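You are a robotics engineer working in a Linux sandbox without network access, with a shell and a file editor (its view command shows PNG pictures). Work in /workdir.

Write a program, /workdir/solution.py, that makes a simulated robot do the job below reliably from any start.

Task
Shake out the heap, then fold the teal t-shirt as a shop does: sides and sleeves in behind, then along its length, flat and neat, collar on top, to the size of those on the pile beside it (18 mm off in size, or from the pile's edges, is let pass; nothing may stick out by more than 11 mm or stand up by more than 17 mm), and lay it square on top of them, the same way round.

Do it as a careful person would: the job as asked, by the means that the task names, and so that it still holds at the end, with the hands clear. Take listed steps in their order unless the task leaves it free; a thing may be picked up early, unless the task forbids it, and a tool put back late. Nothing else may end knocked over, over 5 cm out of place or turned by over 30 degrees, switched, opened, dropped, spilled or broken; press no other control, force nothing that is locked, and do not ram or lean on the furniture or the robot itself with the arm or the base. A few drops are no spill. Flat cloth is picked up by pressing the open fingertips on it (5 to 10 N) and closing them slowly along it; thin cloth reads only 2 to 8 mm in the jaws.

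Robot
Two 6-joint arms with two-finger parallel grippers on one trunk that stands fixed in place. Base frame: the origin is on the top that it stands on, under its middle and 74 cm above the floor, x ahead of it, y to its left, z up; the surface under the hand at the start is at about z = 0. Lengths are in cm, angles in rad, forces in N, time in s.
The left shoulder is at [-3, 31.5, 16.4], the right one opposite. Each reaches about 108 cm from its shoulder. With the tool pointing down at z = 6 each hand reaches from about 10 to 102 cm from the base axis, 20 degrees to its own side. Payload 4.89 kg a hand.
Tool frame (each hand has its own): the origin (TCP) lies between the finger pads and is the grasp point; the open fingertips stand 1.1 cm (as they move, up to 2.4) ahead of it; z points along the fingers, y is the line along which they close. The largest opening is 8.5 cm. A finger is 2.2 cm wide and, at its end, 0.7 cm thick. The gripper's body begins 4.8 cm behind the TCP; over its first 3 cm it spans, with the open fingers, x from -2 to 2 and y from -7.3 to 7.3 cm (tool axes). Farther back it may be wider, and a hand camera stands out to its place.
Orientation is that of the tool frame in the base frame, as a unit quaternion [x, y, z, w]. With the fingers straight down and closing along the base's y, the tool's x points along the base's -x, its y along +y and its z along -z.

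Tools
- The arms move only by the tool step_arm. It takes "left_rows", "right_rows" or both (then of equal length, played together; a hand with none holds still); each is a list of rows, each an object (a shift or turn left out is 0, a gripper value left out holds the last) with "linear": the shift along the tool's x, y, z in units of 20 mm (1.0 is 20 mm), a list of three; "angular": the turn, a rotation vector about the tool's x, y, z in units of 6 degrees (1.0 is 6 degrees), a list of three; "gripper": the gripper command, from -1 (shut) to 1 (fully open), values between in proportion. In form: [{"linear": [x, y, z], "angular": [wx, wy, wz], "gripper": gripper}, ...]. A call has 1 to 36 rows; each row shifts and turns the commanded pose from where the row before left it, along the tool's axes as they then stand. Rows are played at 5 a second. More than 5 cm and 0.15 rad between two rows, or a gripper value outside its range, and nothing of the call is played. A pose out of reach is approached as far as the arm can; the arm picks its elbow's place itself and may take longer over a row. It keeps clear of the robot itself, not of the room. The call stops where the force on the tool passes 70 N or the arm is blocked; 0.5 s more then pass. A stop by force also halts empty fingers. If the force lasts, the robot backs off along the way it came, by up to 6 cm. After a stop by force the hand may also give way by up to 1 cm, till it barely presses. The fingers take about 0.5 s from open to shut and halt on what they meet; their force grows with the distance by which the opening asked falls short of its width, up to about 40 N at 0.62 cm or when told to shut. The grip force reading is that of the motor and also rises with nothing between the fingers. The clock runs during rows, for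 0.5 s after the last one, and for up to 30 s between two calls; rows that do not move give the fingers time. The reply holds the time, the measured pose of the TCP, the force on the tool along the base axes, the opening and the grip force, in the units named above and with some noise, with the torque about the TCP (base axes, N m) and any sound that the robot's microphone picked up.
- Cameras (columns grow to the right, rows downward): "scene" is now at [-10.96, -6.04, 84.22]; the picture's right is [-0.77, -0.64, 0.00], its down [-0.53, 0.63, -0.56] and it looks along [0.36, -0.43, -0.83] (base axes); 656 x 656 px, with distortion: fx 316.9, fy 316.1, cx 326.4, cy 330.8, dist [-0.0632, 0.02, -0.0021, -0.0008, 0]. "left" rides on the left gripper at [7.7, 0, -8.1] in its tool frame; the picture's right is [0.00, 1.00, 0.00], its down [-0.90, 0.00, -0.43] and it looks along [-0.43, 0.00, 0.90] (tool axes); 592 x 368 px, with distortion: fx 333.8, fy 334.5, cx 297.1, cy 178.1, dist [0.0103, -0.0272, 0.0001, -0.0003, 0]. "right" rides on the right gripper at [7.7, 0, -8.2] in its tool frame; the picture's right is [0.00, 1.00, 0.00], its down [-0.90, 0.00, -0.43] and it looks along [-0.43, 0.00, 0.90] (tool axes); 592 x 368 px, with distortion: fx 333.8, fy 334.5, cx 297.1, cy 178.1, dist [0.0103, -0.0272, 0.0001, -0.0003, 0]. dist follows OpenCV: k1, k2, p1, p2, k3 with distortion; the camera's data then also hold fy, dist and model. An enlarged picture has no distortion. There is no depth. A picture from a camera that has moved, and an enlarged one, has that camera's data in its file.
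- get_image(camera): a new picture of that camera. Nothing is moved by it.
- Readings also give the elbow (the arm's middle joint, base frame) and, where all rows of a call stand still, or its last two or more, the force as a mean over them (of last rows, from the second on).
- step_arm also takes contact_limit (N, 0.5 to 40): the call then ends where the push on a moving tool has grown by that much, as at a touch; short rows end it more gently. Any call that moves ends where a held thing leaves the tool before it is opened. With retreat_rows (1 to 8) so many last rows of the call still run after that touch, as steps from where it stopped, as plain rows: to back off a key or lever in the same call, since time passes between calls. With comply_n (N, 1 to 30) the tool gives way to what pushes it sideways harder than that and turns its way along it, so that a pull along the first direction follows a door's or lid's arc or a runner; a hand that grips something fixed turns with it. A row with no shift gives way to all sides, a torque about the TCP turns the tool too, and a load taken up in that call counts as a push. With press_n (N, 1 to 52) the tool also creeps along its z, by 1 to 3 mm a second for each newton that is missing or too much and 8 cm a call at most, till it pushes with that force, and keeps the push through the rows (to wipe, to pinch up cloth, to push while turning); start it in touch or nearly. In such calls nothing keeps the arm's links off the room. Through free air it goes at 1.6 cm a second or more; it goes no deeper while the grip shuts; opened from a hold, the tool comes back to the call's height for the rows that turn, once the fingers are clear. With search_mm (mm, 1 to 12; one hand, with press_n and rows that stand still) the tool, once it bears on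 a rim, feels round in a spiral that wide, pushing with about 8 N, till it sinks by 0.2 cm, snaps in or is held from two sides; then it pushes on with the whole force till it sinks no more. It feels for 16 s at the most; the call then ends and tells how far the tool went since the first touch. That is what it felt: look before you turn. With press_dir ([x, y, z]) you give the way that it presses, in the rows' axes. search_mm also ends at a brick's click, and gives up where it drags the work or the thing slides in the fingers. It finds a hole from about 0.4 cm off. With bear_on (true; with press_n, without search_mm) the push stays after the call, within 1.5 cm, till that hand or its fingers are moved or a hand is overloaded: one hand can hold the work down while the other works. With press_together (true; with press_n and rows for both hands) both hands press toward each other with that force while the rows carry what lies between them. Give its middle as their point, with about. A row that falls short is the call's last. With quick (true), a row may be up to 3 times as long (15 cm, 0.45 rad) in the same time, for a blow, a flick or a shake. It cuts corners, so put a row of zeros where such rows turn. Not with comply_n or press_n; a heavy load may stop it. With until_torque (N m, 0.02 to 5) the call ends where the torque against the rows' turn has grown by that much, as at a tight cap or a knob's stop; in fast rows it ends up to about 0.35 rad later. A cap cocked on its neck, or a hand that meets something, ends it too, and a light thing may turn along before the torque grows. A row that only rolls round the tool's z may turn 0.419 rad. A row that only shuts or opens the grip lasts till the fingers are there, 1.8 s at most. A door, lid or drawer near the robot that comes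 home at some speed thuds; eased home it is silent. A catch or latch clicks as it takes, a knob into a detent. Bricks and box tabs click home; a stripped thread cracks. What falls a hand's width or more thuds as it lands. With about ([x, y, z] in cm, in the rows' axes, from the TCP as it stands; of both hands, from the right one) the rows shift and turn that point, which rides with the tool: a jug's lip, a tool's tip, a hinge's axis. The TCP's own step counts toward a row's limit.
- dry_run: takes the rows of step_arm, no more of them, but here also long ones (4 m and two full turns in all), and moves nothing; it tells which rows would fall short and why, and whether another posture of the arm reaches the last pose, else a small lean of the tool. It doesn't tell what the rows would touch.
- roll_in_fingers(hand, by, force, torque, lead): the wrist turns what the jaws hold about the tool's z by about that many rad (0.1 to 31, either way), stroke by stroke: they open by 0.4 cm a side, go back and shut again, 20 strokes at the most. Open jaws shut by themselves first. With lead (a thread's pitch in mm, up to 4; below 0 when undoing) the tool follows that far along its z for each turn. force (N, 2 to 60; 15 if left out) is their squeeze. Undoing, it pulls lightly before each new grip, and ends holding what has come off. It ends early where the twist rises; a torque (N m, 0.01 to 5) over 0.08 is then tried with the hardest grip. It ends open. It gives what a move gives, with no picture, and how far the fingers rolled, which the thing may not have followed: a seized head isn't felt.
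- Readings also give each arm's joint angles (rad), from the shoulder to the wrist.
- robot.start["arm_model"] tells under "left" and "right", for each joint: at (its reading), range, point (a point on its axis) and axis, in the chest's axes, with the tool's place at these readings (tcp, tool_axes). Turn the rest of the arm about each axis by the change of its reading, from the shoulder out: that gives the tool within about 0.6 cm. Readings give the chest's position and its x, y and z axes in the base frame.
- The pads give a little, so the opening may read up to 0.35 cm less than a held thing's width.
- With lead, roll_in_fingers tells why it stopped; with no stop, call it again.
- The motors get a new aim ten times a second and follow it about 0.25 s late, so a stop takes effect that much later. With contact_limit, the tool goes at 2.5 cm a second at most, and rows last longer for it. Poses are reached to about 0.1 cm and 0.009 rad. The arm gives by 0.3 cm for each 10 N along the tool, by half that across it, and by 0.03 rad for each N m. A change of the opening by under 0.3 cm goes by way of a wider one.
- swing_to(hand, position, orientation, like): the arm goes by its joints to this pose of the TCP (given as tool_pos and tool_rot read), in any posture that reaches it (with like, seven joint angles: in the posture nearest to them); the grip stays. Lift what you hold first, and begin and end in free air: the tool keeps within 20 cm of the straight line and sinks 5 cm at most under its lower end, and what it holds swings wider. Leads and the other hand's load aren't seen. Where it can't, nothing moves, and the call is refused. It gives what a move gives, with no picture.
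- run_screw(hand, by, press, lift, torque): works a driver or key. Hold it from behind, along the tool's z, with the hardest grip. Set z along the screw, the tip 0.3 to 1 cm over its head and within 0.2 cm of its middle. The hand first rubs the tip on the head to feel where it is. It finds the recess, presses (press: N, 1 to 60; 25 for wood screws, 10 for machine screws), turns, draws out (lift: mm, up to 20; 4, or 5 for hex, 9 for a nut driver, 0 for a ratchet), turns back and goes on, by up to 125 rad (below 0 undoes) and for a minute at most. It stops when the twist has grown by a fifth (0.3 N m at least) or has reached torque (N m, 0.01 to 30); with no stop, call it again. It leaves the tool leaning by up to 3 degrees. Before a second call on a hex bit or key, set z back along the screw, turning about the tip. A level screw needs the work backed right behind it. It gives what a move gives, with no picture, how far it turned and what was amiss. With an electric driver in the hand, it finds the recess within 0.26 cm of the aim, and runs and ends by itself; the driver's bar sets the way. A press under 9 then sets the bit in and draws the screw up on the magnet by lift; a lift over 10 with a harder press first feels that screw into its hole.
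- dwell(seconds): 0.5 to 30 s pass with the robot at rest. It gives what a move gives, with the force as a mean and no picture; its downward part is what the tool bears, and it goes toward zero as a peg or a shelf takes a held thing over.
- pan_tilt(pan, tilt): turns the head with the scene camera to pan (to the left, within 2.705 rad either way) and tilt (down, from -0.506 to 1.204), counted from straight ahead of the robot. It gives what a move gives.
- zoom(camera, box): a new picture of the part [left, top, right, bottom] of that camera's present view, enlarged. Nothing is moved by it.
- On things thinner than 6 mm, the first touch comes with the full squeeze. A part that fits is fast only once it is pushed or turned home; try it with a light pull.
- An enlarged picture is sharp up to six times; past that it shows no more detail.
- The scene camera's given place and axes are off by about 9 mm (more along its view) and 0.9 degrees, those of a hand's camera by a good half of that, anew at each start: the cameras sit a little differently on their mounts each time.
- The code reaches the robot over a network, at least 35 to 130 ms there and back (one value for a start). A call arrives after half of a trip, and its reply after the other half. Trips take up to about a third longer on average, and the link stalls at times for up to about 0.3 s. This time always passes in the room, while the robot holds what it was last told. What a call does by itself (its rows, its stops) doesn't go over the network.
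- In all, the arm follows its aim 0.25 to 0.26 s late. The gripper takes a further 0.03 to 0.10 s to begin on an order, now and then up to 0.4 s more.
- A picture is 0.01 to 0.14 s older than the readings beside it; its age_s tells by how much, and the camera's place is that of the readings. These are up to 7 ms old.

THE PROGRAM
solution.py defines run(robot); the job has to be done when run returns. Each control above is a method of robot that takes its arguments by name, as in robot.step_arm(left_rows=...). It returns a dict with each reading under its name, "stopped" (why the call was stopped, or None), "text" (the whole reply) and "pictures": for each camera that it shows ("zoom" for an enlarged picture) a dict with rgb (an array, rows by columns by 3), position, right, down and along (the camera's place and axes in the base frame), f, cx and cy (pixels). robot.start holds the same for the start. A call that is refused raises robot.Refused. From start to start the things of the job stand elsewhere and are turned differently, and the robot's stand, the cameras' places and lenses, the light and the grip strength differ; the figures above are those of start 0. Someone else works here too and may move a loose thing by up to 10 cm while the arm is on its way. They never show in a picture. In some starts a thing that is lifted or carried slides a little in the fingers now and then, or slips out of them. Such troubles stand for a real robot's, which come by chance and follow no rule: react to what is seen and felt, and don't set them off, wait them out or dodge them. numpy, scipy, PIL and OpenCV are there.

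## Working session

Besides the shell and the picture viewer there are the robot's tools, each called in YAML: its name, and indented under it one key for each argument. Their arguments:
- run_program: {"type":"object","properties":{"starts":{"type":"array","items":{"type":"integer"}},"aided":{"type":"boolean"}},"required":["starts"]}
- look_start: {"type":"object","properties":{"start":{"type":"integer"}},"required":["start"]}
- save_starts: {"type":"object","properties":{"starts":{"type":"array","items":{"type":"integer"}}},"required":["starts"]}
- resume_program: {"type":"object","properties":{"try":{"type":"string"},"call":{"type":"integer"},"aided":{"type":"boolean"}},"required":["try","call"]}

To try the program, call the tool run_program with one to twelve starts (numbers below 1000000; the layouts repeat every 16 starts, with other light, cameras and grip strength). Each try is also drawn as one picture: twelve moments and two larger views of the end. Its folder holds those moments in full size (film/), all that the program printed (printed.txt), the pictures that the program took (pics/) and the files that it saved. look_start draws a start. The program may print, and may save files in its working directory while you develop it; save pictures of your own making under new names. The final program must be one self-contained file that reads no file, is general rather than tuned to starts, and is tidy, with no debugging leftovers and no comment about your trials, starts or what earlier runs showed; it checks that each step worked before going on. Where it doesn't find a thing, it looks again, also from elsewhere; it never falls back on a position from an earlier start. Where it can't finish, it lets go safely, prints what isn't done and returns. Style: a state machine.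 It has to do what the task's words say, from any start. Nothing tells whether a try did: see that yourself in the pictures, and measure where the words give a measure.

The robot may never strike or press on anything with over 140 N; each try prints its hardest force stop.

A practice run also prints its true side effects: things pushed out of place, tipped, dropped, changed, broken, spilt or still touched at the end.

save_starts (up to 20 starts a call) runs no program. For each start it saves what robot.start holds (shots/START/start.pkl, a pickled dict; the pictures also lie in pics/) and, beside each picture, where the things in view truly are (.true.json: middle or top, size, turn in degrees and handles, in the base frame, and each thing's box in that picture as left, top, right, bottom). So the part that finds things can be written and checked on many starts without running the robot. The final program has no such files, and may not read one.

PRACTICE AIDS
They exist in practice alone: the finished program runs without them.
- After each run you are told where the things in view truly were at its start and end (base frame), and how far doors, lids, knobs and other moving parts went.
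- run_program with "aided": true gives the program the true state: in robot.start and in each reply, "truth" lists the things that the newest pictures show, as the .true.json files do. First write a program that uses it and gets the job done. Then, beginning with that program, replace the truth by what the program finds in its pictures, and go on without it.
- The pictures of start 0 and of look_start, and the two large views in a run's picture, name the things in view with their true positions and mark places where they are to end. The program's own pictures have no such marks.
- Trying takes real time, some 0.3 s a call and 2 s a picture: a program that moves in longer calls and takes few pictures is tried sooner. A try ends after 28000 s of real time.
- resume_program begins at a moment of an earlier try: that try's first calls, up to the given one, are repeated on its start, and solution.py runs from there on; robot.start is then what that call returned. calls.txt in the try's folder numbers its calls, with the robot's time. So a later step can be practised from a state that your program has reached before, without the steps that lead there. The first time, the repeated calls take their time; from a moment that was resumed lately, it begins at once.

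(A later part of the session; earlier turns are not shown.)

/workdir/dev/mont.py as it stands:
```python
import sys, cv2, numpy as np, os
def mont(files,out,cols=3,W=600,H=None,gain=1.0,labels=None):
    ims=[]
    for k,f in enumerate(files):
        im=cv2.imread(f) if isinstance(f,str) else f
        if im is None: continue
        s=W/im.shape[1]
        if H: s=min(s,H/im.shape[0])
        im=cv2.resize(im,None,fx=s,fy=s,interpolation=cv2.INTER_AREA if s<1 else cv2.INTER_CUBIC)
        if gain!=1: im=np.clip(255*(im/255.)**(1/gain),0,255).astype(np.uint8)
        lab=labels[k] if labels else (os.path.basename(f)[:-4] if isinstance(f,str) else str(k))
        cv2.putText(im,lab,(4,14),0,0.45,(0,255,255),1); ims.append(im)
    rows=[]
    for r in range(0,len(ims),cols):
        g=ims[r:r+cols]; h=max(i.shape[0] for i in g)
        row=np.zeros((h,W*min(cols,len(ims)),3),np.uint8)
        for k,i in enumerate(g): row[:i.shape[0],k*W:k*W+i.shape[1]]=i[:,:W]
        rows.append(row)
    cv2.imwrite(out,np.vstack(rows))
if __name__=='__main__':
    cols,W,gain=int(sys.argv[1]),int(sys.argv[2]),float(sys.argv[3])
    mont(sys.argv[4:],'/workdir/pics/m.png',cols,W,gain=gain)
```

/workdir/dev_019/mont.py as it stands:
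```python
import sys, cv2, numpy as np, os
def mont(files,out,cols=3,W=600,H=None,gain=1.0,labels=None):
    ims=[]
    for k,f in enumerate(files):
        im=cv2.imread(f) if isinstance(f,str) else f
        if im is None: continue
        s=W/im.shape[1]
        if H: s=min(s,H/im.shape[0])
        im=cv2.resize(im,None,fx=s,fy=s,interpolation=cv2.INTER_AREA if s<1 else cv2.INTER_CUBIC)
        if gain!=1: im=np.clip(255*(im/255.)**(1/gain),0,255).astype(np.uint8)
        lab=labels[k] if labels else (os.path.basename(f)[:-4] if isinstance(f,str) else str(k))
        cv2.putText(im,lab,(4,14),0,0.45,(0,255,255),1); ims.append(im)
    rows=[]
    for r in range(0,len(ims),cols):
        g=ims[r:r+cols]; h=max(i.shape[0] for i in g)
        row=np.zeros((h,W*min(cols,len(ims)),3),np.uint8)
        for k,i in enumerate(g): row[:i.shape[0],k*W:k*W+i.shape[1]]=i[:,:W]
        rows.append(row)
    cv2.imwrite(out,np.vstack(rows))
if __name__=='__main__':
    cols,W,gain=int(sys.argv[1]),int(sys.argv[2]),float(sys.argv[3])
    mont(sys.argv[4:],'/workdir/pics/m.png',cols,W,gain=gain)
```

```bash
cd /workdir && cat dev/p1_see.py; cat dev/dbg.py; cat dev/ms.sh; cat dev/build.sh
```

```text
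# -------------------------------------------------------------------- seeing

WOOD = np.array([0.24, -0.42])


def project(picture, points):
    ray = points - picture["position"]
    depth = ray @ picture["along"]
    seen = depth > 0.5 * np.linalg.norm(ray, axis=-1)
    x, y = (ray @ picture[axis] / np.where(seen, depth, 1e3) for axis in ("right", "down"))
    if picture.get("dist") is not None:
        k1, k2, p1, p2, k3 = picture["dist"]
        r = x * x + y * y
        scale = 1 + k1 * r + k2 * r ** 2 + k3 * r ** 3
        x, y = (x * scale + 2 * p1 * x * y + p2 * (r + 2 * x * x),
                y * scale + 2 * p2 * x * y + p1 * (r + 2 * y * y))
    pixels = np.stack([picture["f"] * x + picture["cx"], picture.get("fy", picture["f"]) * y + picture["cy"]], -1)
    return np.where(seen[..., None], pixels, -9).astype(np.float32)


class Plan:
    """A level grid onto which pictures are redrawn as if seen from straight above."""

    def __init__(self, low, high, cell):
        self.low, self.cell = np.array(low, float), cell
        self.xy = np.stack(np.meshgrid(*(np.arange(a, b, cell) for a, b in zip(low, high)), indexing="ij"), -1)

    @classmethod
    def around(cls, xy, radius, cell):
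        return cls(np.subtract(xy, radius), np.add(xy, radius + 1e-6), cell)

    def view(self, picture, z):
        pixels = project(picture, np.dstack([self.xy, np.full(self.xy.shape[:2], z)]))
        return cv2.remap(picture["rgb"], pixels[..., 0], pixels[..., 1], cv2.INTER_LINEAR)

    def sample(self, field, xy):
        return ndimage.map_coordinates(field, np.moveaxis((xy - self.low) / self.cell, -1, 0), order=1, mode="nearest")

    def distance(self, mask):
        """Distance to the mask's outline, below zero inside it."""
        inside, outside = (cv2.distanceTransform(m.astype(np.uint8), cv2.DIST_L2, cv2.DIST_MASK_PRECISE)
                           for m in (mask, ~mask))
        return np.clip(np.where(mask, 0.5 - inside, outside - 0.5) * self.cell, -99, 99)


def chroma(rgb, cast=(0.0, 0.0)):
    """Red and blue against green, on a log scale, and the green itself."""
    red, green, blue = np.moveaxis(cv2.GaussianBlur(rgb.astype(np.float32), (0, 0), 0.8) + 2, -1, 0)
    return np.log(red / green) - cast[0], np.log(blue / green) - cast[1], green


def colour_cast(picture):
    """How far this camera's colours are off, judged by the wood in front of the robot."""
    red, blue, _ = chroma(Plan((15, -40), (54, 40), 0.5).view(picture, 0))
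    wood = (red > 0.06) & (red < 0.42) & (blue < -0.2)
    return np.array([np.median(red[wood]), np.median(blue[wood])]) - WOOD if wood.sum() > 200 else np.zeros(2)


def morph(mask, operation, size):
    return cv2.morphologyEx(mask.astype(np.uint8), operation, np.ones((size, size), np.uint8)) > 0


def main_parts(mask):
    labels, count = ndimage.label(morph(mask, cv2.MORPH_OPEN, 3))
    sizes = np.bincount(labels.ravel())[1:]
    return np.isin(labels, 1 + np.flatnonzero(sizes > 0.08 * sizes.max())) if count else labels > 0


def colours(rgb, cast):
    """Masks of the teal shirt, of the yellow print on its front, of the pile's orange top and of bare wood."""
    red, blue, green = chroma(rgb, cast)
    teal = morph(main_parts((red + blue < -0.46) & (red < -0.3)), cv2.MORPH_DILATE, 5) & (red < -0.15)
    yellow = np.zeros_like(teal)
    if teal.any():
        bright = green > 1.18 * np.median(green[teal])
        labels, _ = ndimage.label(morph(bright & (blue < -0.64) & (red > -0.05) & (red < 0.38), cv2.MORPH_OPEN, 3))
        yellow = np.isin(labels, labels[morph(teal, cv2.MORPH_DILATE, 7) & (labels > 0)])
        teal = ndimage.binary_fill_holes(morph(teal | yellow, cv2.MORPH_CLOSE, 5))
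    orange = (red > 0.38) & (red - blue > 0.96) & ~teal
    if orange.any():
        orange = main_parts(orange & (red > np.percentile(red[orange], 70) - 0.14))
    return teal, yellow, ndimage.binary_fill_holes(orange), (red > 0.1) & (blue < -0.22) & ~teal & ~orange


class Patch:
    """What a picture shows of a thing, in plan. Its edge is the part of its outline that nothing hides."""

    def __init__(self, plan, mask, ground):
        self.plan, self.mask = plan, mask
        self.points = plan.xy[mask]
        self.area = len(self.points) * plan.cell ** 2
        self.centre = self.points.mean(0)
        self.outside = plan.distance(mask)
        self.off_ground = plan.distance(ground)
        contours = cv2.findContours(mask.astype(np.uint8), cv2.RETR_EXTERNAL, cv2.CHAIN_APPROX_NONE)[0]
        self.outline = np.vstack(contours)[:, 0, ::-1] * plan.cell + plan.low
        self.edge = self.outline[plan.sample(self.off_ground, self.outline) < 0.9]
        self.shown = len(self.edge) / len(self.outline)
        self.front = None

    def reach(self, origin, d, offset):
        """The outline's farthest point along d, on the line that passes the origin at that offset."""
        across = unit(offset) if np.any(offset) else left_of(d)
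        near = self.outline[abs((self.outline - origin - offset) @ across) < 1.1]
        if not len(near):
            raise Setback("the shirt is not where it was laid")
        return origin + offset + d * ((near - origin) @ d).max()

    def tip(self, d):
        """The outline's farthest point along d, and the way that it points."""
        along = self.outline @ d
        farthest = self.outline[along.argmax()]
        tip = self.outline[(along > along.max() - 0.4) & (np.linalg.norm(self.outline - farthest, axis=1) < 3)].mean(0)
        return tip, unit(tip - self.points[np.linalg.norm(self.points - tip, axis=1) < 6].mean(0))

    def corners(self):
        """Tips all round, with the share of their surroundings that the thing covers."""
        tips = [self.tip(toward(angle)) for angle in range(0, 360, 15)]
        return [(xy, out, (np.linalg.norm(self.points - xy, axis=1) < 5).sum() * self.plan.cell ** 2 / (25 * np.pi))
                for xy, out in tips]

    def side(self, origin, out, axis, span):
        """A line through the outline on that side: its distance at the origin, its slope and the worst bulge."""
        stations = np.arange(*span, 1.5)
        distances = np.array([(self.reach(origin, out, axis * v) - origin) @ out for v in stations])
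        slope, distance = np.polyfit(stations, distances, 1)
        return distance, slope, (distances - distance - slope * stations).max()


def see_shirt(picture, plan, z=0.5):
    teal, yellow, orange, wood = colours(plan.view(picture, z), picture["cast"])
    if teal.sum() * plan.cell ** 2 < 8:
        return None
    shirt = Patch(plan, teal, wood | orange)
    if yellow.sum() * plan.cell ** 2 > 1.5:
        shirt.front = plan.xy[yellow].mean(0)
    return shirt


def see_pile(picture, plan, z):
    _, _, orange, wood = colours(plan.view(picture, z), picture["cast"])
    return Patch(plan, orange, morph(wood, cv2.MORPH_DILATE, 13)) if orange.sum() * plan.cell ** 2 > 25 else None


def table_end(picture, origin, d, farthest):
    """How far from the origin the wood ends along d, or the farthest if it goes on."""
    steps = np.arange(0, farthest, 0.25)
    xy = origin + steps[:, None, None] * d + np.arange(-14, 14, 0.5)[:, None] * left_of(d)
    pixels = project(picture, np.dstack([xy, np.zeros(xy.shape[:2])]))
    red, blue, _ = chroma(cv2.remap(picture["rgb"], pixels[..., 0], pixels[..., 1], cv2.INTER_LINEAR), picture["cast"])
    wood = ((red - blue > 0.54) & (red > 0.12)).mean(1) > 0.12
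    ends = np.flatnonzero(morph(wood[:, None], cv2.MORPH_OPEN, 7))
    return steps[ends[-1]] if len(ends) else 0.0


class Box:
    """The rectangle that a folded piece fills; bulge tells how far anything sticks out of its sides."""

    def __init__(self, centre, axis, width, length, bulge=0.0):
        self.centre, self.axis, self.width, self.length, self.bulge = centre, axis, width, length, bulge

    @classmethod
    def fit(cls, patch, axis=None):
        centre, size, angle = cv2.minAreaRect(patch.outline.astype(np.float32))
        axis = toward(angle + 90 * (size[1] > size[0]) if axis is None else nearest(angle, heading(axis), 90))
        centre = np.array(centre)
        for _ in range(2):
            along, across = (patch.outline - centre) @ axis, (patch.outline - centre) @ left_of(axis)
            first, last = np.percentile(along, (1, 99))
            centre, length = centre + axis * (first + last) / 2, last - first
            left, right = (patch.side(centre, s * left_of(axis), axis, (-0.36 * length, 0.36 * length)) for s in (1, -1))
            bulge = max(across.max() - left[0], -across.min() - right[0])
            centre = centre + left_of(axis) * (left[0] - right[0]) / 2
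            axis = unit(axis + left_of(axis) * (left[1] - right[1]) / 2)
        return cls(centre, axis, left[0] + right[0], length, bulge)

    @classmethod
    def mean(cls, boxes):
        parts = [np.mean([getattr(b, name) for b in boxes], 0) for name in ("centre", "axis", "width", "length", "bulge")]
        return cls(parts[0], unit(parts[1]), *parts[2:])

    def moved(self, centre, axis):
        return Box(np.asarray(centre, float), axis, self.width, self.length)

    def beyond(self, xy):
        """How far points lie outside the rectangle; below zero inside it."""
        offset = xy - self.centre
        return np.maximum(abs(offset @ self.axis) - self.length / 2, abs(offset @ left_of(self.axis)) - self.width / 2)

    def corners(self):
        return np.array([self.centre + (a * self.length * self.axis + b * self.width * left_of(self.axis)) / 2
                         for a in (1, -1) for b in (1, -1)])

    def __str__(self):
        return "%.1f x %.1f at (%.1f, %.1f) heading %.0f, bulge %.1f" % (
            self.width, self.length, *self.centre, heading(self.axis), self.bulge)


def collar_end(picture, box, z):
    """The end of the pile's top shirt that shows the seams of a collar."""
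    plan = Plan.around(box.centre, 18, 0.15)
    shade = np.log(chroma(plan.view(picture, z))[2])
    seams = abs(cv2.GaussianBlur(shade, (0, 0), 1.5) - cv2.GaussianBlur(shade, (0, 0), 5))
    along, across = (plan.xy - box.centre) @ box.axis, (plan.xy - box.centre) @ left_of(box.axis)
    scores = [seams[(abs(s * along - box.length / 2 + 5.5) < 3) & (abs(across) < 5)].mean() for s in (1, -1)]
    return box.axis if scores[0] > scores[1] else -box.axis


# A t-shirt's outline about its middle: across, and from the hem toward the collar.
HEM, ARMPIT, CUFF_LOW, CUFF_TOP, NECK = np.array([[17.6, -23.9], [17.6, 5.4], [21.4, 4.6], [26.6, 14.2], [5.8, 24.2]])
HALF_OUTLINE = np.array([HEM, ARMPIT, CUFF_LOW, CUFF_TOP, NECK])
PATTERN = np.vstack([HALF_OUTLINE, [[0, 23.5]], HALF_OUTLINE[::-1] * (-1, 1)])
PATTERN_RIM = np.vstack([np.linspace(a, b, max(1, round(np.linalg.norm(b - a) / 3)), endpoint=False)
                         for a, b in zip(PATTERN, np.roll(PATTERN, -1, 0))])
PATTERN_PLAN = Plan.around((0, 0), 70, 0.2)
PATTERN_DISTANCE = PATTERN_PLAN.distance(cv2.fillPoly(
    np.zeros(PATTERN_PLAN.xy.shape[:2], np.uint8),
    [np.round((PATTERN - PATTERN_PLAN.low)[:, ::-1] / PATTERN_PLAN.cell).astype(np.int32)], 1) > 0)
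PRINT = np.array([[0, 7.0]])
ROLL = 0.8
# Places to hold it by: the corner, the point on the edge beside it, and the way out of the cloth there.
HANDLES = {
    "hem": (HEM, HEM - 1.9 * X, -Y),
    "side": (HEM, HEM + 2 * Y, X),
    "cuff": (CUFF_TOP, CUFF_TOP + 2 * unit(CUFF_LOW - CUFF_TOP), unit(CUFF_TOP - NECK)),
}


def laid(lie, uv):
    """Where pattern points come to lie, and how far they are on the unfolded side of the fold.

    A lie is x, y, turn (rad), the fold's normal (rad) and the fold's distance from the origin.
    """
    lie = np.asarray(lie)[..., None, :]
    normal = turned(X, lie[..., 3])
    xy = turned(uv, lie[..., 2]) + lie[..., :2]
    depth = (xy * normal).sum(-1) - lie[..., 4]
    return xy - 2 * np.minimum(depth, 0)[..., None] * normal, depth


def layers(lie, xy):
    """Distances of table points from the part that lies as it is, from the part folded over, and from the fold."""
    lie = np.asarray(lie)[..., None, :]
    normal = turned(X, lie[..., 3])
    depth = (xy * normal).sum(-1) - lie[..., 4]
    kept, folded = (PATTERN_PLAN.sample(PATTERN_DISTANCE, turned(p - lie[..., :2], -lie[..., 2]))
                    for p in (xy, xy - 2 * depth[..., None] * normal))
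    return kept, folded, depth


def misfits(lie, shirt, edge):
    kept, folded, depth = layers(lie, edge)
    rim, rim_depth = laid(lie, PATTERN_RIM)
    in_view = (shirt.plan.sample(shirt.off_ground, rim) < 1.5) & (abs(rim_depth) > 1.5)
    parts = [np.maximum(np.minimum(kept, folded), ROLL - depth),
             np.maximum(shirt.plan.sample(shirt.outside, rim), 0) * in_view]
    if shirt.front is not None:
        stray = np.linalg.norm(laid(lie, PRINT)[0] - shirt.front, axis=-1)
        parts.append(np.repeat(np.maximum(stray - 4.5, 0), len(edge) // 8, -1))
    return np.concatenate(parts, -1)


def fit_lies(shirt):
    """The flat lie and the once-folded lie that explain the outline best, each with its misfit."""
    edge = shirt.edge[np.linspace(0, len(shirt.edge) - 1, 110).astype(int)]
    turns = np.radians(np.arange(0, 360, 12))

    def cost(lie, points):
        return np.mean(np.sqrt(1 + np.minimum(misfits(lie, shirt, points) ** 2, 64)) - 1, -1)

    def refined(lie, free):
        steps = np.diag([0.1, 0.1, 0.004, 0.002, 0.1])[:free]

        def slopes(x):
            ahead, behind = (misfits(np.r_[x, lie[free:]] + s * steps, shirt, edge) for s in (1, -1))
            return ((ahead - behind) / (2 * steps.sum(1)[:, None])).T

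        x = optimize.least_squares(lambda x: misfits(np.r_[x, lie[free:]], shirt, edge), lie[:free], slopes,
                                   loss="soft_l1", x_scale=[1, 1, 0.04, 0.04, 1][:free], max_nfev=25).x
        return cost(np.r_[x, lie[free:]], edge), np.r_[x, lie[free:]]

    def best(guesses, count, free):
        chosen = []
        for lie in guesses[np.argsort(cost(guesses, edge[::3]))[:60]]:
            if len(chosen) < count and all(abs(nearest(lie[2] - c[2], 0, 2 * np.pi)) > 0.3 for c in chosen):
                chosen.append(lie)
        return [refined(lie, free) for lie in chosen]

    flat = best(np.array([[*shirt.centre, turn, 0, -200] for turn in turns]), 2, 3)
    folded = []
    hull = cv2.approxPolyDP(cv2.convexHull(shirt.outline.astype(np.float32)), 1.2, True)[:, 0].astype(float)
    for a, b in sorted(zip(hull, np.roll(hull, -1, 0)), key=lambda ends: -np.linalg.norm(ends[1] - ends[0]))[:3]:
        along = unit(b - a)
        normal = left_of(along) * np.sign(left_of(along) @ (shirt.centre - a))
        foot = a + along * (along @ (shirt.centre - a))
        folded += best(np.array([[*(foot + along * i + normal * j), turn, np.radians(heading(normal)), normal @ a - ROLL]
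                                 for i in range(-9, 10, 3) for j in range(0, 25, 3) for turn in turns]), 4, 5)
    return [min(fits, key=lambda fit: fit[0]) for fits in (flat, folded)]


def body_frame(shirt, lie):
    """Middle of a flat shirt and the way to its collar, going by the body alone, since sleeves lie as they like."""
    def distances(x, points):
        return PATTERN_PLAN.sample(PATTERN_DISTANCE, turned(points - x[:2], -x[2]))

    x = lie[:3]
    for _ in range(3):
        u, v = turned(shirt.edge - x[:2], -x[2]).T
        body = shirt.edge[((v > -19) & (v < 3)) | ((abs(v) > 17) & (abs(u) < 14))]
        x = optimize.least_squares(distances, x, "3-point", loss="soft_l1", f_scale=0.3, x_scale=[1, 1, 0.05],
                                   args=(body,)).x
    return x[:2], turned(Y, x[2])


def find_handle(shirt, lie, name, mirror):
    """The point on the outline at a handle and the way out there; None if other cloth lies over or under it."""
    corner, point, out = (np.multiply(v, (mirror, 1)) for v in HANDLES[name])
    (corner, point, inner, deep), depth = laid(lie, np.array([corner, point, point - out, point - 4 * out]))
    if abs(depth[1]) < 7:
        along = left_of(turned(X, lie[3]))
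        tip, out = shirt.tip(along * np.sign(along @ (point - shirt.centre)))
        return (tip, out) if np.linalg.norm(tip - point) < 9 else None
    kept, folded, _ = layers(lie, np.array([point, deep]))
    near = shirt.outline[np.linalg.norm(shirt.outline - point, axis=1) < 6.5]
    if (folded if depth[1] > 0 else kept).min() < 0.5 or len(near) < 8:
        return None
    out = unit(point - inner)
    point = point + near[(near @ unit(out + unit(corner - point))).argmax()] - corner
    ahead = near[abs((near - point) @ left_of(out)) < 0.8]
    return point + out * ((ahead - point) @ out).max(initial=0), out


def find_hem(shirt):
    """Handles at an end of the outline that is as wide and as square as a hem; None if there is no such end."""
    rim = np.array([(0, u) for u in range(-15, 16, 3)] + [(-v, s * HEM[0]) for s in (1, -1) for v in range(3, 22, 3)])
    ends = []
    for angle in range(0, 360, 2):
        along, across = turned(shirt.outline, -np.radians(angle)).T
        near = across[along > along.max() - 8]
        middle = np.array([along.max() - 0.4, (near.max() + near.min()) / 2])
        misfit = abs(shirt.plan.sample(shirt.outside, turned(middle + rim, np.radians(angle)))).mean()
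        ends.append((misfit, angle, turned(middle, np.radians(angle))))
    misfit, angle, middle = min(ends, key=lambda end: end[0])
    out = toward(angle)
    if misfit < 0.7:
        return [(shirt.reach(middle, out, s * HANDLES["hem"][1][0] * left_of(out)), out) for s in (1, -1)]
    return None


# ---- development aids
import time, pickle, sys, builtins
np.set_printoptions(precision=2, suppress=True, linewidth=200)
_D=dict(log=None,n=0,t0=time.time(),calls=0)
def log(*a):
    if _D['log'] is None: _D['log']=open('log.txt','w')
    builtins.print(*a,file=_D['log'],flush=True)
def print(*a): builtins.print(*a); log('>>',*a)
def note(*a): log('  -',*[('%.2f'%x if isinstance(x,(float,np.floating)) else x) for x in a])
_call=Arms.call
def _logged(s,name,**k):
    o=_call(s,name,**k); _D['calls']+=1
    fr=sys._getframe(1); names=[]
    while fr and len(names)<2:
        if fr.f_code.co_name not in('go','picture','<lambda>','<dictcomp>','<listcomp>','snap','_pic'): names.append(fr.f_code.co_name)
        fr=fr.f_back
    tag='<'.join(names); f=lambda v:' '.join('%.1f'%x for x in v); r=s.reading; _D['tag']=names[0]; _D['truth']=o.get('truth')
    if name not in('get_image','zoom'):
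        log('#%d'%_D['calls'],tag,'t',r['time_s'],'r%.0f'%(time.time()-_D['t0']),*[f"| {f(s.measured(h)[:3])} F {f(r[h+'_force'])} o{r[h+'_opening']} g{r[h+'_grip_force']:.0f}" for h in HANDS if name!='step_arm' or h+'_rows' in k])
        for l in o['text'].split('\n'):
            if not l.startswith(('left_','right_','chest','head','time','left joints allow','right joints allow')) and l.strip(): log('    !',l[:220])
    return o
Arms.call=_logged
_picture=Arms.picture
def _pic(s,camera,box=None):
    p=_picture(s,camera,box); _D['n']+=1; nm='%03d_%s_%s'%(_D['n'],_D.pop('name',_D['tag']).replace('picture_from_',''),camera[0])
    cv2.imwrite(nm+'.jpg',p['rgb'][...,::-1]); pickle.dump({**p,'truth':_D['truth'],'call':_D['calls'],'read':{a:v for a,v in s.reading.items() if a not in('pictures','arm_model')}},open(nm+'.pkl','wb'))
    log('   pic',nm,'#%d'%_D['calls']); return p
Arms.picture=_pic
def snap(arms,name,camera,box=None):
    _D['name']=name; return arms.picture(camera,box)
_jrun=Job.run
def _run(s):
    _D['job']=s; return _jrun(s)
Job.run=_run
_insp=Job.inspect
def inspect(s):
    return s.give_up if s.worker.reading['time_s']>_D.get('cap',300) else _insp(s)
Job.inspect=inspect
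MOST_VISITS['recover']=5
#!/bin/bash
# ms.sh run pattern out cols W
cd /workdir; python3 dev/mont.py ${4:-6} ${5:-320} 1.3 $(ls runs/$1/*.jpg | grep -E "$2"); cp pics/m.png pics/$3.png
#!/bin/bash
cd /workdir; cat dev/p0_head.py dev/p1_see.py dev/p2_skill.py dev/p3_job.py dev/dbg.py "$@" > solution.py; python3 -m py_compile solution.py && wc -l solution.py
```

```bash
cd /workdir && ls runs | tail -12; for s in 19 26; do echo == $s; grep -v '^pic' runs/020_start$s/log.txt | cut -c1-190 | head -130; done
```

```text
017_start13
018_start13
019_start0
019_start12
019_start5
019_start6
020_start16
020_start19
020_start21
020_start22
020_start26
020_start28
== 19
>> 0 s: survey
#1 survey<run t 1.6 r1 | 47.4 -2.9 26.7 F -0.5 0.7 -0.1 o8.53 g0 | 34.6 -49.6 29.8 F 1.0 -0.2 0.1 o8.52 g0
#2 park<survey t 2.9 r3 | 45.8 20.1 42.3 F 0.4 -0.1 -0.2 o8.53 g0 | 45.8 -19.6 42.0 F 0.8 -0.8 -0.2 o8.52 g0
   pic 001_survey_l #3
   pic 002_survey_r #4
   pic 003_views_s #5
#6 side_view<survey t 4.8 r9 | 38.1 -26.0 41.9 F 0.6 0.1 0.4 o8.52 g0
   pic 004_side_view_r #7
>>   table ends at x 72.4 and y -81.0
#8 picture_from_above<close_look t 6.6 r12 | 29.3 -63.2 30.2 F 0.5 -0.9 0.4 o8.52 g0
   pic 005_above_r #9
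>>   pile: 20.7 x 23.5 at (23.4, -62.6) heading -5, bulge 0.2
>> 7 s: pick_up
#10 park<pick_up t 8.6 r15 | 45.8 20.1 42.3 F -0.4 0.1 -0.3 o8.53 g0 | 45.9 -19.9 42.1 F 0.1 -0.4 0.2 o8.52 g0
   pic 006_views_s #11
#12 park<pick_up t 9.9 r19 | 49.8 30.2 30.2 F 0.0 -0.3 -0.3 o8.53 g0 | 46.0 -19.9 42.1 F -0.3 0.5 0.3 o8.52 g0
#13 picture_from_above<close_look t 11.0 r20 | 34.1 -28.8 30.1 F 0.5 0.0 -0.5 o8.52 g0
   pic 007_above_r #14
#15 pinch<take_one t 12.7 r23 | 44.5 -31.4 20.1 F 0.6 0.0 -0.1 o8.52 g0
   pic 008_aim_r #16
  - aim right [-1.4 -1.2] 0.15
#17 pinch<take_one t 14.6 r39 | 41.9 -32.2 1.0 F 0.9 -0.1 1.2 o5.02 g0
#18 pinch<take_one t 16.1 r71 | 39.8 -31.1 0.7 F -0.8 -1.7 6.1 o0.67 g14
#19 pinch<take_one t 17.8 r114 | 39.8 -31.1 0.9 F -0.4 0.5 1.6 o0.47 g44
>> 18 s: shake_out
#20 shake<shake_out t 22.9 r208 | 49.8 30.2 30.2 F 0.0 0.1 -0.2 o8.53 g0 | 38.0 6.2 71.9 F -0.1 0.6 -1.2 o0.37 g43
#21 shake_out<run t 25.6 r255 | 36.2 -23.8 2.3 F 0.9 -0.3 0.2 o0.27 g43
>> 26 s: take_far_corner
   pic 009_overview_s #22
#23 pinch<take_one t 27.0 r277 | 37.0 5.7 14.5 F -0.4 -0.7 0.3 o8.53 g0
   pic 010_aim_l #24
  - aim left [0.  1.4] 0.11
#25 pinch<take_one t 28.6 r303 | 37.2 6.0 0.6 F -0.3 0.6 0.1 o4.0 g0
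#26 pinch<take_one t 30.2 r327 | 38.0 4.4 0.4 F -0.4 1.5 5.3 o0.23 g43
#27 release<take_far_corner t 32.4 r350 | 35.8 -27.6 10.5 F 0.5 -0.1 -0.3 o3.03 g0
>> 32 s: shake_out
#28 shake<shake_out t 37.0 r399 | 37.5 -6.3 72.2 F 0.2 -0.3 -0.1 o0.23 g43 | 50.2 -29.9 29.9 F -0.5 0.0 -0.5 o3.03 g0
#29 shake_out<run t 39.9 r432 | 35.7 23.8 2.5 F -0.3 0.2 0.0 o0.23 g43
>> 40 s: take_far_corner
   pic 011_overview_s #30
#31 pinch<take_one t 41.1 r444 | 34.5 -25.1 13.9 F -0.4 -1.0 -0.1 o8.51 g0
   pic 012_aim_r #32
  - aim right [1.  2.8] 0.12
#33 pinch<take_one t 42.8 r462 | 35.7 -21.5 0.3 F -0.2 0.6 2.6 o3.99 g0
#34 pinch<take_one t 44.8 r485 | 35.9 -19.7 0.4 F -1.3 0.0 12.5 o0.35 g12
#35 pinch<take_one t 46.0 r497 | 35.9 -19.6 0.5 F 0.5 0.9 3.7 o0.29 g34
>> 46 s: spread
#36 spread<run t 47.9 r520 | 35.6 21.2 48.8 F -0.3 -1.4 0.1 o0.23 g43 | 36.2 -21.3 48.6 F -0.6 0.3 -1.0 o0.29 g32
#37 spread<run t 49.9 r540 | 35.8 23.5 49.0 F -0.2 -2.4 0.5 o0.23 g43 | 36.0 -23.6 48.8 F 0.2 2.1 -0.7 o0.29 g33
    ! stopped in row 7 (left hand): the force on the tool changed by as much as was asked; the commanded pose now lies on the row's line, as far along as the tool got
#38 shake<spread t 52.5 r567 | 35.6 23.4 48.8 F -0.5 -1.3 -0.3 o0.23 g43 | 35.6 -23.0 49.2 F -0.4 2.3 -0.2 o0.29 g33
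   pic 013_spread_s #39
  - spread corners width 46.26 front False
#40 release<lay_ahead t 57.1 r614 | 56.1 23.4 1.3 F -1.0 -2.2 1.9 o0.23 g43 | 55.9 -23.3 1.6 F -0.1 2.0 0.9 o0.29 g33
#41 release<lay_ahead t 59.3 r643 | 56.0 27.0 9.5 F -0.4 -0.9 0.3 o3.0 g0 | 55.9 -26.5 9.4 F 0.1 -0.1 0.8 o3.01 g0
#42 park<lay_ahead t 60.8 r644 | 46.0 20.1 41.9 F 0.5 -0.1 0.1 o8.51 g0 | 45.9 -19.9 42.1 F -0.7 -0.2 -0.6 o8.53 g0
>> 61 s: inspect
   pic 014_inspect_s #43
>>   misfit flat 2.88, folded once 0.34
#44 pinch<take_pair t 64.0 r650 | 55.6 23.4 13.8 F -0.5 0.5 0.1 o8.51 g0 | 39.4 13.3 13.7 F 0.4 0.1 0.0 o8.53 g0
   pic 015_aim_l #45
  - aim left [0.4 1.6] 0.09
   pic 016_aim_r #46
  - aim right [0.2 2.6] 0.08
#47 pinch<take_pair t 65.8 r660 | 55.9 24.3 0.5 F -0.2 -0.9 2.2 o3.65 g0 | 40.5 15.1 0.4 F 0.1 0.2 0.3 o3.61 g0
#48 pinch<take_pair t 67.4 r682 | 55.7 22.8 0.5 F 0.8 1.7 7.7 o0.22 g43 | 41.5 13.9 0.2 F -0.2 1.8 7.0 o0.2 g43
>> 67 s: spread
#49 spread<run t 70.7 r734 | 35.9 7.2 56.8 F 0.9 0.6 -1.0 o0.22 g42 | 36.0 -8.1 56.7 F 0.6 0.3 -0.6 o0.2 g43
#50 spread<run t 73.4 r768 | 35.8 11.5 56.8 F 0.1 -3.1 -0.8 o0.22 g43 | 36.0 -12.3 56.9 F -0.2 2.9 0.0 o0.2 g43
    ! stopped in row 11 (right hand): the force on the tool changed by as much as was asked; the commanded pose now lies on the row's line, as far along as the tool got
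#51 shake<spread t 76.2 r799 | 35.7 11.3 56.9 F -0.5 -1.6 -0.4 o0.22 g42 | 35.9 -11.6 56.5 F 0.2 1.9 -0.3 o0.2 g43
   pic 017_spread_s #52
  - spread hem width 22.86 front False
#53 release<lay_ahead t 81.3 r854 | 56.0 11.5 1.0 F -0.2 -2.1 1.2 o0.22 g42 | 55.6 -11.8 0.9 F 0.2 1.2 0.0 o0.2 g42
#54 release<lay_ahead t 83.4 r878 | 59.4 11.6 9.0 F 0.3 -0.4 -0.1 o3.0 g0 | 59.4 -11.6 9.1 F -0.1 -0.1 -0.2 o2.98 g0
#55 park<lay_ahead t 86.0 r885 | 46.1 20.1 41.6 F 0.8 -0.6 0.1 o8.51 g0 | 45.7 -19.7 42.0 F -0.4 -0.6 -0.3 o8.51 g0
>> 86 s: inspect
   pic 018_inspect_s #56
>>   misfit flat 2.31, folded once 0.34
#57 pinch<take_pair t 88.6 r891 | 54.9 -15.5 13.8 F -0.1 0.3 -0.2 o8.51 g0 | 16.1 -16.4 13.9 F -1.6 -0.1 0.1 o8.51 g0
   pic 019_aim_l #58
  - aim left [0.4 1.6] 0.08
   pic 020_aim_r #59
  - aim right [0.8 2.8] 0.11
#60 pinch<take_pair t 91.2 r908 | 55.3 -13.0 0.1 F -0.2 0.0 0.3 o3.6 g0 | 16.6 -13.0 0.3 F -0.9 -0.3 0.8 o3.6 g1
#61 pinch<take_pair t 92.7 r930 | 55.7 -11.6 0.1 F -0.3 -1.5 7.2 o0.28 g43 | 16.3 -11.4 0.4 F 0.7 -0.2 7.9 o0.33 g43
>> 93 s: spread
#62 spread<run t 96.3 r994 | 35.3 15.4 57.3 F -0.3 -0.4 -0.5 o0.28 g43 | 35.9 -14.7 56.9 F -0.4 0.4 -0.1 o0.33 g43
#63 spread<run t 99.6 r1071 | 36.0 20.1 57.1 F -0.4 -0.4 -0.5 o0.28 g43 | 36.2 -19.9 56.9 F -0.1 1.2 -0.5 o0.33 g43
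#64 shake<spread t 102.3 r1113 | 35.9 19.8 56.8 F -0.2 -0.2 0.0 o0.28 g43 | 35.7 -19.3 56.9 F 0.0 -0.1 -0.9 o0.33 g43
   pic 021_spread_s #65
  - spread side width 39.05 front False
#66 release<lay_ahead t 106.9 r1191 | 47.7 19.7 13.3 F 0.2 -0.7 -0.5 o0.0 g0 | 44.6 -19.5 12.8 F 0.0 -0.2 0.1 o0.33 g43
    ! stops so far: 1, the hardest at 76 N
    ! stopped in row 19 (left hand): the force on the tool passed its limit at 76 N (the readings are from after the stop); the commanded pose is now the measured one
>>   setback: stopped in row 19 (left hand): the force on the tool passed its limit at 76 N (the readings are from after the stop); the commanded pose is now the measured one
>> 107 s: recover
#67 let_go<recover t 107.7 r1200 | 44.7 -19.5 5.2 F -0.7 0.9 0.1 o0.33 g43
    ! stops so far: 1, the hardest at 76 N
#68 let_go<recover t 114.0 r1250 | 47.5 19.7 19.2 F -0.2 -0.1 -0.7 o0.0 g0 | 44.7 -19.4 11.1 F -0.1 -0.3 -0.6 o3.93 g0
    ! stops so far: 1, the hardest at 76 N
#69 park<let_go t 115.9 r1256 | 45.6 20.1 42.1 F -0.1 -0.2 0.4 o0.0 g0 | 46.0 -20.2 42.4 F 0.1 0.6 0.7 o8.49 g0
    ! stops so far: 1, the hardest at 76 N
>> 116 s: inspect
   pic 022_inspect_s #70
>>   misfit flat 3.10, folded once 0.69
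#71 pinch<take_one t 119.5 r1263 | 14.3 4.7 13.2 F -1.0 0.5 -0.8 o0.0 g0
    ! stops so far: 1, the hardest at 76 N
   pic 023_aim_l #72
  - aim left [1. 2.] 0.07
#73 pinch<take_one t 121.1 r1267 | 16.4 6.5 -0.1 F 0.4 -1.0 0.7 o0.0 g0
    ! stops so far: 1, the hardest at 76 N
#74 pinch<take_one t 122.7 r1276 | 18.1 5.9 -0.5 F 0.3 -0.1 0.0 o0.0 g0
    ! stops so far: 1, the hardest at 76 N
#75 pinch<take_one t 123.9 r1281 | 18.1 6.0 -0.1 F 0.3 -0.1 -0.3 o0.0 g0
    ! stops so far: 1, the hardest at 76 N
>>   setback: the left hand holds nothing
>> 124 s: recover
#76 let_go<recover t 130.2 r1289 | 18.2 6.0 5.9 F 1.0 0.0 0.6 o0.0 g0 | 45.9 -20.2 48.4 F 0.5 0.1 -0.9 o4.04 g0
    ! stops so far: 1, the hardest at 76 N
#77 park<let_go t 132.6 r1293 | 46.2 19.8 42.1 F -0.7 -0.7 -0.2 o0.0 g0 | 46.0 -20.0 42.0 F 0.3 0.3 -0.1 o8.52 g0
    ! stops so far: 1, the hardest at 76 N
>> 133 s: inspect
   pic 024_inspect_s #78
>>   misfit flat 3.11, folded once 0.69
#79 pinch<take_one t 136.2 r1300 | 14.5 5.2 14.2 F -1.5 0.5 0.7 o0.0 g0
    ! stops so far: 1, the hardest at 76 N
   pic 025_aim_l #80
  - aim left [1.  1.8] 0.08
#81 pinch<take_one t 137.9 r1304 | 16.2 6.6 0.4 F 0.8 0.0 0.1 o0.0 g0
== 26
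>> 0 s: survey
#1 survey<run t 1.2 r1 | 53.7 16.4 34.9 F -0.3 -0.4 0.4 o8.52 g0 | 51.3 -28.2 24.8 F 0.6 0.8 -0.3 o8.53 g0
#2 park<survey t 3.0 r3 | 46.2 19.7 42.3 F 0.8 0.2 0.0 o8.52 g0 | 46.1 -19.7 42.0 F -0.6 0.6 -0.2 o8.53 g0
   pic 001_survey_l #3
   pic 002_survey_r #4
   pic 003_views_s #5
#6 side_view<survey t 6.0 r9 | 38.0 -25.9 42.1 F 0.8 0.4 0.4 o8.53 g0
   pic 004_side_view_r #7
>>   table ends at x 63.0 and y -51.2
#8 picture_from_above<close_look t 8.6 r13 | 16.6 -18.6 30.1 F 0.1 -0.3 -0.2 o8.53 g0
   pic 005_above_r #9
#10 picture_from_above<close_look t 9.9 r17 | 18.7 -18.8 30.1 F -0.4 0.3 -0.4 o8.53 g0
   pic 006_above_r #11
>>   pile: 17.4 x 26.7 at (-1.0, -19.6) heading -24, bulge 4.7
>> 10 s: clear_table
#12 drag<slide_pile t 11.8 r20 | 3.2 -15.0 6.1 F 0.1 -0.6 -1.2 o8.0 g0
#13 drag<slide_pile t 13.2 r22 | 3.2 -15.2 5.1 F 0.1 0.0 -0.7 o8.0 g0
    ! stopped in row 2 (right hand): the force on the tool changed by as much as was asked; the commanded pose now lies on the row's line, as far along as the tool got
#14 drag<slide_pile t 17.0 r30 | 8.5 -15.6 2.5 F 5.7 2.1 16.6 o8.13 g0
    ! stops so far: 1, the hardest at 78 N
    ! stopped in row 16 (right hand): the force on the tool passed its limit at 78 N (the readings are from after the stop); the commanded pose is now the measured one
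#15 drag<slide_pile t 18.0 r33 | 8.2 -15.7 9.3 F -0.3 0.3 0.3 o8.48 g0
    ! stops so far: 1, the hardest at 78 N
#16 picture_from_above<close_look t 19.5 r35 | 43.0 -33.1 29.5 F 0.5 0.3 -1.5 o8.48 g0
    ! stops so far: 1, the hardest at 78 N
   pic 007_above_r #17
   pic 008_views_s #18
#19 picture_from_above<close_look t 21.4 r40 | 19.4 -18.7 30.0 F 0.5 0.2 1.2 o8.48 g0
    ! stops so far: 1, the hardest at 78 N
   pic 009_above_r #20
>>   pile: 21.3 x 23.3 at (5.1, -21.9) heading 18, bulge 1.0
>> 21 s: pick_up
#21 park<pick_up t 24.0 r44 | 46.1 19.8 42.4 F 0.5 0.7 -0.5 o8.52 g0 | 46.1 -19.9 42.0 F 0.2 0.1 -0.6 o8.48 g0
    ! stops so far: 1, the hardest at 78 N
   pic 010_views_s #22
#23 park<pick_up t 25.3 r47 | 46.1 19.8 42.4 F -0.5 -0.4 0.3 o8.52 g0 | 50.1 -29.7 30.3 F -1.3 -0.8 0.4 o8.48 g0
    ! stops so far: 1, the hardest at 78 N
#24 picture_from_above<close_look t 27.3 r49 | 26.6 2.4 29.9 F -1.1 -0.6 0.4 o8.52 g0
    ! stops so far: 1, the hardest at 78 N
   pic 011_above_l #25
#26 pinch<take_one t 28.9 r53 | 19.5 12.9 20.2 F 0.5 -0.6 -0.3 o8.52 g0
    ! stops so far: 1, the hardest at 78 N
   pic 012_aim_l #27
  - aim left [-0.6  0.2] 0.10
#28 pinch<take_one t 30.9 r64 | 19.7 11.7 1.4 F -0.5 0.2 1.3 o5.04 g0
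    ! stops so far: 1, the hardest at 78 N
#29 pinch<take_one t 33.1 r99 | 21.0 9.8 0.6 F -0.8 0.5 1.6 o0.3 g30
    ! stops so far: 1, the hardest at 78 N
>> 33 s: shake_out
#30 shake<shake_out t 37.8 r175 | 38.5 6.1 71.5 F 1.1 -0.3 -0.3 o0.28 g31 | 50.2 -29.7 30.2 F 0.5 0.6 -0.2 o8.48 g0
    ! stops so far: 1, the hardest at 78 N
#31 shake_out<run t 40.4 r218 | 35.9 24.0 2.3 F -0.6 -0.9 0.2 o0.28 g31
    ! stops so far: 1, the hardest at 78 N
#32 release<shake_out t 42.6 r245 | 35.7 27.9 10.5 F -0.3 -0.1 -0.6 o2.99 g0
    ! stops so far: 1, the hardest at 78 N
#33 park<shake_out t 44.2 r254 | 45.7 20.1 42.1 F -0.1 0.1 0.7 o8.49 g0 | 46.3 -20.0 41.9 F 0.4 1.2 -0.4 o8.48 g0
    ! stops so far: 1, the hardest at 78 N
>> 44 s: clear_table
#34 picture_from_above<close_look t 45.8 r256 | 19.7 -20.7 29.7 F -0.7 -0.7 0.8 o8.48 g0
    ! stops so far: 1, the hardest at 78 N
   pic 013_above_r #35
>>   pile: 21.1 x 23.1 at (5.1, -21.9) heading 17, bulge 0.4
#36 drag<slide_pile t 47.4 r259 | 8.7 -17.8 5.9 F -0.4 -0.4 -0.4 o8.07 g0
    ! stops so far: 1, the hardest at 78 N
#37 drag<slide_pile t 48.9 r261 | 8.9 -17.8 4.7 F -0.5 -0.1 0.0 o8.07 g0
    ! stops so far: 1, the hardest at 78 N
    ! stopped in row 2 (right hand): the force on the tool changed by as much as was asked; the commanded pose now lies on the row's line, as far along as the tool got
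#38 drag<slide_pile t 56.1 r274 | 43.9 -35.6 2.3 F -5.0 12.6 29.5 o8.63 g15
    ! stops so far: 1, the hardest at 78 N
#39 drag<slide_pile t 57.3 r277 | 43.7 -35.7 8.3 F -0.7 -0.2 0.5 o8.53 g0
    ! stops so far: 1, the hardest at 78 N
#40 picture_from_above<close_look t 58.4 r278 | 42.5 -33.8 29.8 F -0.1 0.7 1.0 o8.53 g0
    ! stops so far: 1, the hardest at 78 N
   pic 014_above_r #41
>>   pile: 20.4 x 23.4 at (38.2, -36.2) heading -4, bulge 0.3
>> 58 s: inspect
   pic 015_inspect_s #42
>> 58 s: pick_up
#43 park<pick_up t 60.1 r283 | 45.7 20.1 42.1 F -0.1 0.2 0.8 o8.49 g0 | 45.5 -19.1 41.4 F 0.6 0.0 -0.1 o8.53 g0
    ! stops so far: 1, the hardest at 78 N
   pic 016_views_s #44
#45 park<pick_up t 61.4 r286 | 45.7 20.0 42.0 F 0.0 -0.1 -1.5 o8.49 g0 | 49.5 -29.3 30.0 F -0.9 -0.4 1.0 o8.53 g0
    ! stops so far: 1, the hardest at 78 N
#46 picture_from_above<close_look t 62.5 r288 | 34.4 10.5 29.9 F 0.2 -0.3 -0.3 o8.49 g0
    ! stops so far: 1, the hardest at 78 N
   pic 017_above_l #47
#48 pinch<take_one t 64.2 r291 | 29.7 -5.4 18.5 F 0.4 0.5 0.0 o8.53 g0
    ! stops so far: 1, the hardest at 78 N
>>   setback: a hand did not get where it was sent
>> 64 s: recover
#49 let_go<recover t 66.2 r292 | 34.2 10.6 36.4 F -0.3 0.3 -0.6 o4.04 g0 | 29.7 -5.3 24.4 F 0.1 -0.4 0.4 o4.01 g0
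    ! stops so far: 1, the hardest at 78 N
#50 park<let_go t 68.3 r295 | 46.0 20.1 42.1 F 0.0 -0.3 0.0 o8.52 g0 | 46.3 -20.4 41.7 F -0.1 0.2 -0.9 o8.51 g0
    ! stops so far: 1, the hardest at 78 N
>> 68 s: inspect
   pic 018_inspect_s #51
>> 68 s: pick_up
#52 park<pick_up t 69.4 r298 | 46.0 20.1 42.1 F 0.1 -0.1 -0.2 o8.52 g0 | 46.3 -20.4 41.7 F -0.2 -0.2 0.1 o8.51 g0
    ! stops so far: 1, the hardest at 78 N
   pic 019_views_s #53
#54 park<pick_up t 70.6 r301 | 46.0 20.1 42.1 F 0.0 0.4 0.2 o8.52 g0 | 50.1 -30.3 29.3 F 0.9 0.0 0.8 o8.51 g0
    ! stops so far: 1, the hardest at 78 N
#55 picture_from_above<close_look t 72.4 r302 | 34.5 10.0 30.4 F 0.7 0.5 -1.1 o8.52 g0
    ! stops so far: 1, the hardest at 78 N
   pic 020_above_l #56
#57 pinch<take_one t 74.1 r305 | 30.5 -5.6 19.6 F -0.1 0.6 -0.2 o8.51 g0
    ! stops so far: 1, the hardest at 78 N
   pic 021_aim_r #58
  - aim right [-1.  -0.6] 0.08
#59 pinch<take_one t 76.1 r314 | 28.8 -4.9 0.9 F -0.3 0.5 -1.0 o5.03 g0
    ! stops so far: 1, the hardest at 78 N
#60 pinch<take_one t 78.3 r343 | 30.0 -2.8 0.3 F -0.5 -1.1 5.6 o0.38 g20
    ! stops so far: 1, the hardest at 78 N
>> 78 s: shake_out
#61 shake<shake_out t 84.0 r401 | 49.8 30.0 30.3 F 0.4 0.1 -0.7 o8.52 g0 | 38.5 9.7 71.5 F -0.4 -0.4 -0.4 o0.32 g20
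    ! stops so far: 1, the hardest at 78 N
#62 shake_out<run t 86.8 r436 | 35.9 -17.4 2.1 F -0.9 1.4 0.2 o0.32 g20
    ! stops so far: 1, the hardest at 78 N
>> 87 s: take_far_corner
   pic 022_overview_s #63
#64 pinch<take_one t 88.1 r452 | 35.3 33.0 14.2 F -0.4 -0.1 0.2 o8.52 g0
    ! stops so far: 1, the hardest at 78 N
   pic 023_aim_l #65
  - aim left [2.4 0.2] 0.18
#66 pinch<take_one t 90.0 r471 | 37.9 32.5 0.3 F -0.2 -0.3 0.1 o4.02 g0
    ! stops so far: 1, the hardest at 78 N
#67 pinch<take_one t 91.6 r489 | 37.8 30.8 0.2 F 0.0 2.2 9.9 o0.28 g31
    ! stops so far: 1, the hardest at 78 N
#68 release<take_far_corner t 93.9 r512 | 36.1 -21.0 10.1 F 0.1 -0.7 -0.6 o3.04 g0
    ! stops so far: 1, the hardest at 78 N
```

```bash
cd /workdir && grep -v 'pic \|stops so far' runs/020_start19/log.txt | cut -c1-170 | sed -n '108,175p'; ls runs/020_start19 runs/020_start19/film | head -70 | tr '\n' ' '; tail -20 runs/020_start19/printed.txt | cut -c1-250
```

```text
>>   setback: the left hand holds nothing
>> 157 s: recover
#92 let_go<recover t 163.7 r1353 | 18.0 6.3 6.3 F -1.4 -0.6 0.3 o0.0 g0 | 46.0 -20.1 48.1 F 0.3 -0.5 -0.2 o4.04 g0
#93 park<let_go t 166.1 r1355 | 46.0 20.1 42.2 F 0.1 -0.3 -0.5 o0.0 g0 | 45.9 -19.9 42.0 F -1.1 -0.4 -1.1 o8.51 g0
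>> 166 s: inspect
>>   misfit flat 3.11, folded once 0.69
#95 pinch<take_one t 168.7 r1362 | 26.3 -16.8 13.8 F -0.9 0.3 -0.3 o8.51 g0
  - aim right [1.8 2. ] 0.08
#97 pinch<take_one t 170.4 r1370 | 28.5 -14.0 0.3 F -0.5 1.1 0.2 o3.99 g0
#98 pinch<take_one t 172.0 r1383 | 29.8 -12.5 0.3 F 1.0 0.6 5.4 o0.29 g8
#99 pinch<take_one t 173.1 r1393 | 29.7 -12.5 0.4 F 0.0 -0.1 0.3 o0.24 g40
>> 173 s: shake_out
#100 shake<shake_out t 177.8 r1442 | 50.2 30.1 30.2 F -0.3 -0.5 -0.4 o0.0 g0 | 37.8 6.4 71.8 F -0.6 0.3 -0.9 o0.24 g40
#101 shake_out<run t 180.6 r1474 | 35.9 -23.6 2.8 F 0.2 0.6 -0.1 o0.24 g40
>> 181 s: take_far_corner
#103 pinch<take_one t 182.1 r1490 | 33.2 24.2 13.6 F -0.6 0.9 -0.9 o0.0 g0
  - aim left [0.6 1.8] 0.10
#105 pinch<take_one t 183.8 r1506 | 33.7 25.0 0.3 F 0.0 0.2 0.0 o0.0 g0
#106 pinch<take_one t 185.3 r1518 | 33.9 23.2 -0.4 F -0.5 -0.6 0.6 o0.0 g0
#107 pinch<take_one t 186.5 r1529 | 33.8 23.2 -0.0 F 0.4 0.6 0.4 o0.0 g0
>>   setback: the left hand holds nothing
>> 186 s: recover
#108 let_go<recover t 193.0 r1583 | 33.9 23.3 5.9 F 0.4 -0.8 -0.8 o0.0 g0 | 36.0 -23.8 8.7 F 0.2 -0.9 0.4 o4.01 g0
#109 park<let_go t 194.8 r1588 | 46.3 20.4 41.9 F 0.5 -0.3 -0.2 o0.0 g0 | 46.3 -20.0 42.3 F -1.2 0.2 0.9 o8.52 g0
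>> 195 s: inspect
>>   misfit flat 3.96, folded once 0.73
#111 pinch<take_one t 198.0 r1597 | 23.9 17.6 13.8 F 0.0 0.4 -0.3 o0.0 g0
  - aim left [0.4 1.2] 0.08
#113 pinch<take_one t 199.6 r1607 | 25.0 18.0 0.4 F -0.2 0.4 -0.6 o0.0 g0
#114 pinch<take_one t 201.2 r1631 | 26.6 17.2 -0.5 F -0.1 -0.6 -0.7 o0.0 g0
#115 pinch<take_one t 202.4 r1646 | 26.6 17.2 -0.0 F 0.6 -0.1 0.1 o0.0 g0
>>   setback: the left hand holds nothing
>> 202 s: give_up
#116 let_go<give_up t 208.9 r1703 | 26.7 17.2 6.0 F 0.2 -0.6 -0.4 o0.0 g0 | 46.1 -20.0 48.1 F -0.3 0.6 -0.8 o4.05 g0
#117 park<let_go t 210.8 r1708 | 45.9 20.0 42.2 F -1.1 0.1 1.0 o0.0 g0 | 46.0 -19.9 42.0 F 0.3 -0.1 -0.3 o8.52 g0
>> Not done: the shirt is not folded and on the pile.
runs/020_start19: 001_survey_l.jpg 001_survey_l.pkl 002_survey_r.jpg 002_survey_r.pkl 003_views_s.jpg 003_views_s.pkl 004_side_view_r.jpg 004_side_view_r.pkl 005_above_r.jpg 005_above_r.pkl 006_views_s.jpg 006_views_s.pkl 007_above_r.jpg 007_above_r.pkl 008_aim_r.jpg 008_aim_r.pkl 009_overview_s.jpg 009_overview_s.pkl 010_aim_l.jpg 010_aim_l.pkl 011_overview_s.jpg 011_overview_s.pkl 012_aim_r.jpg 012_aim_r.pkl 013_spread_s.jpg 013_spread_s.pkl 014_inspect_s.jpg 014_inspect_s.pkl 015_aim_l.jpg 015_aim_l.pkl 016_aim_r.jpg 016_aim_r.pkl 017_spread_s.jpg 017_spread_s.pkl 018_inspect_s.jpg 018_inspect_s.pkl 019_aim_l.jpg 019_aim_l.pkl 020_aim_r.jpg 020_aim_r.pkl 021_spread_s.jpg 021_spread_s.pkl 022_inspect_s.jpg 022_inspect_s.pkl 023_aim_l.jpg 023_aim_l.pkl 024_inspect_s.jpg 024_inspect_s.pkl 025_aim_l.jpg 025_aim_l.pkl 026_inspect_s.jpg 026_inspect_s.pkl 027_aim_l.jpg 027_aim_l.pkl 028_inspect_s.jpg 028_inspect_s.pkl 029_aim_r.jpg 029_aim_r.pkl 030_overview_s.jpg 030_overview_s.pkl 031_aim_l.jpg 031_aim_l.pkl 032_inspect_s.jpg 032_inspect_s.pkl 033_aim_l.jpg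 033_aim_l.pkl calls.txt film film.png 124 s: recover
133 s: inspect
  misfit flat 3.11, folded once 0.69
  setback: the left hand holds nothing
141 s: recover
149 s: inspect
  misfit flat 3.24, folded once 0.67
  setback: the left hand holds nothing
157 s: recover
166 s: inspect
  misfit flat 3.11, folded once 0.69
173 s: shake_out
181 s: take_far_corner
  setback: the left hand holds nothing
186 s: recover
195 s: inspect
  misfit flat 3.96, folded once 0.73
  setback: the left hand holds nothing
202 s: give_up
Not done: the shirt is not folded and on the pile.
```

```bash
cd /workdir && dev/ms.sh 020_start19 '01[789]_|02[0-5]_' a 3 480
```

```text
(no output)
```

View /workdir/pics/a.png

```text
read_image /workdir/pics/a.png failed: ret.returncode=1, ret.stderr=b'convert: the picture is 1440x5280 pixels; each side may be at most 4096\n'
```

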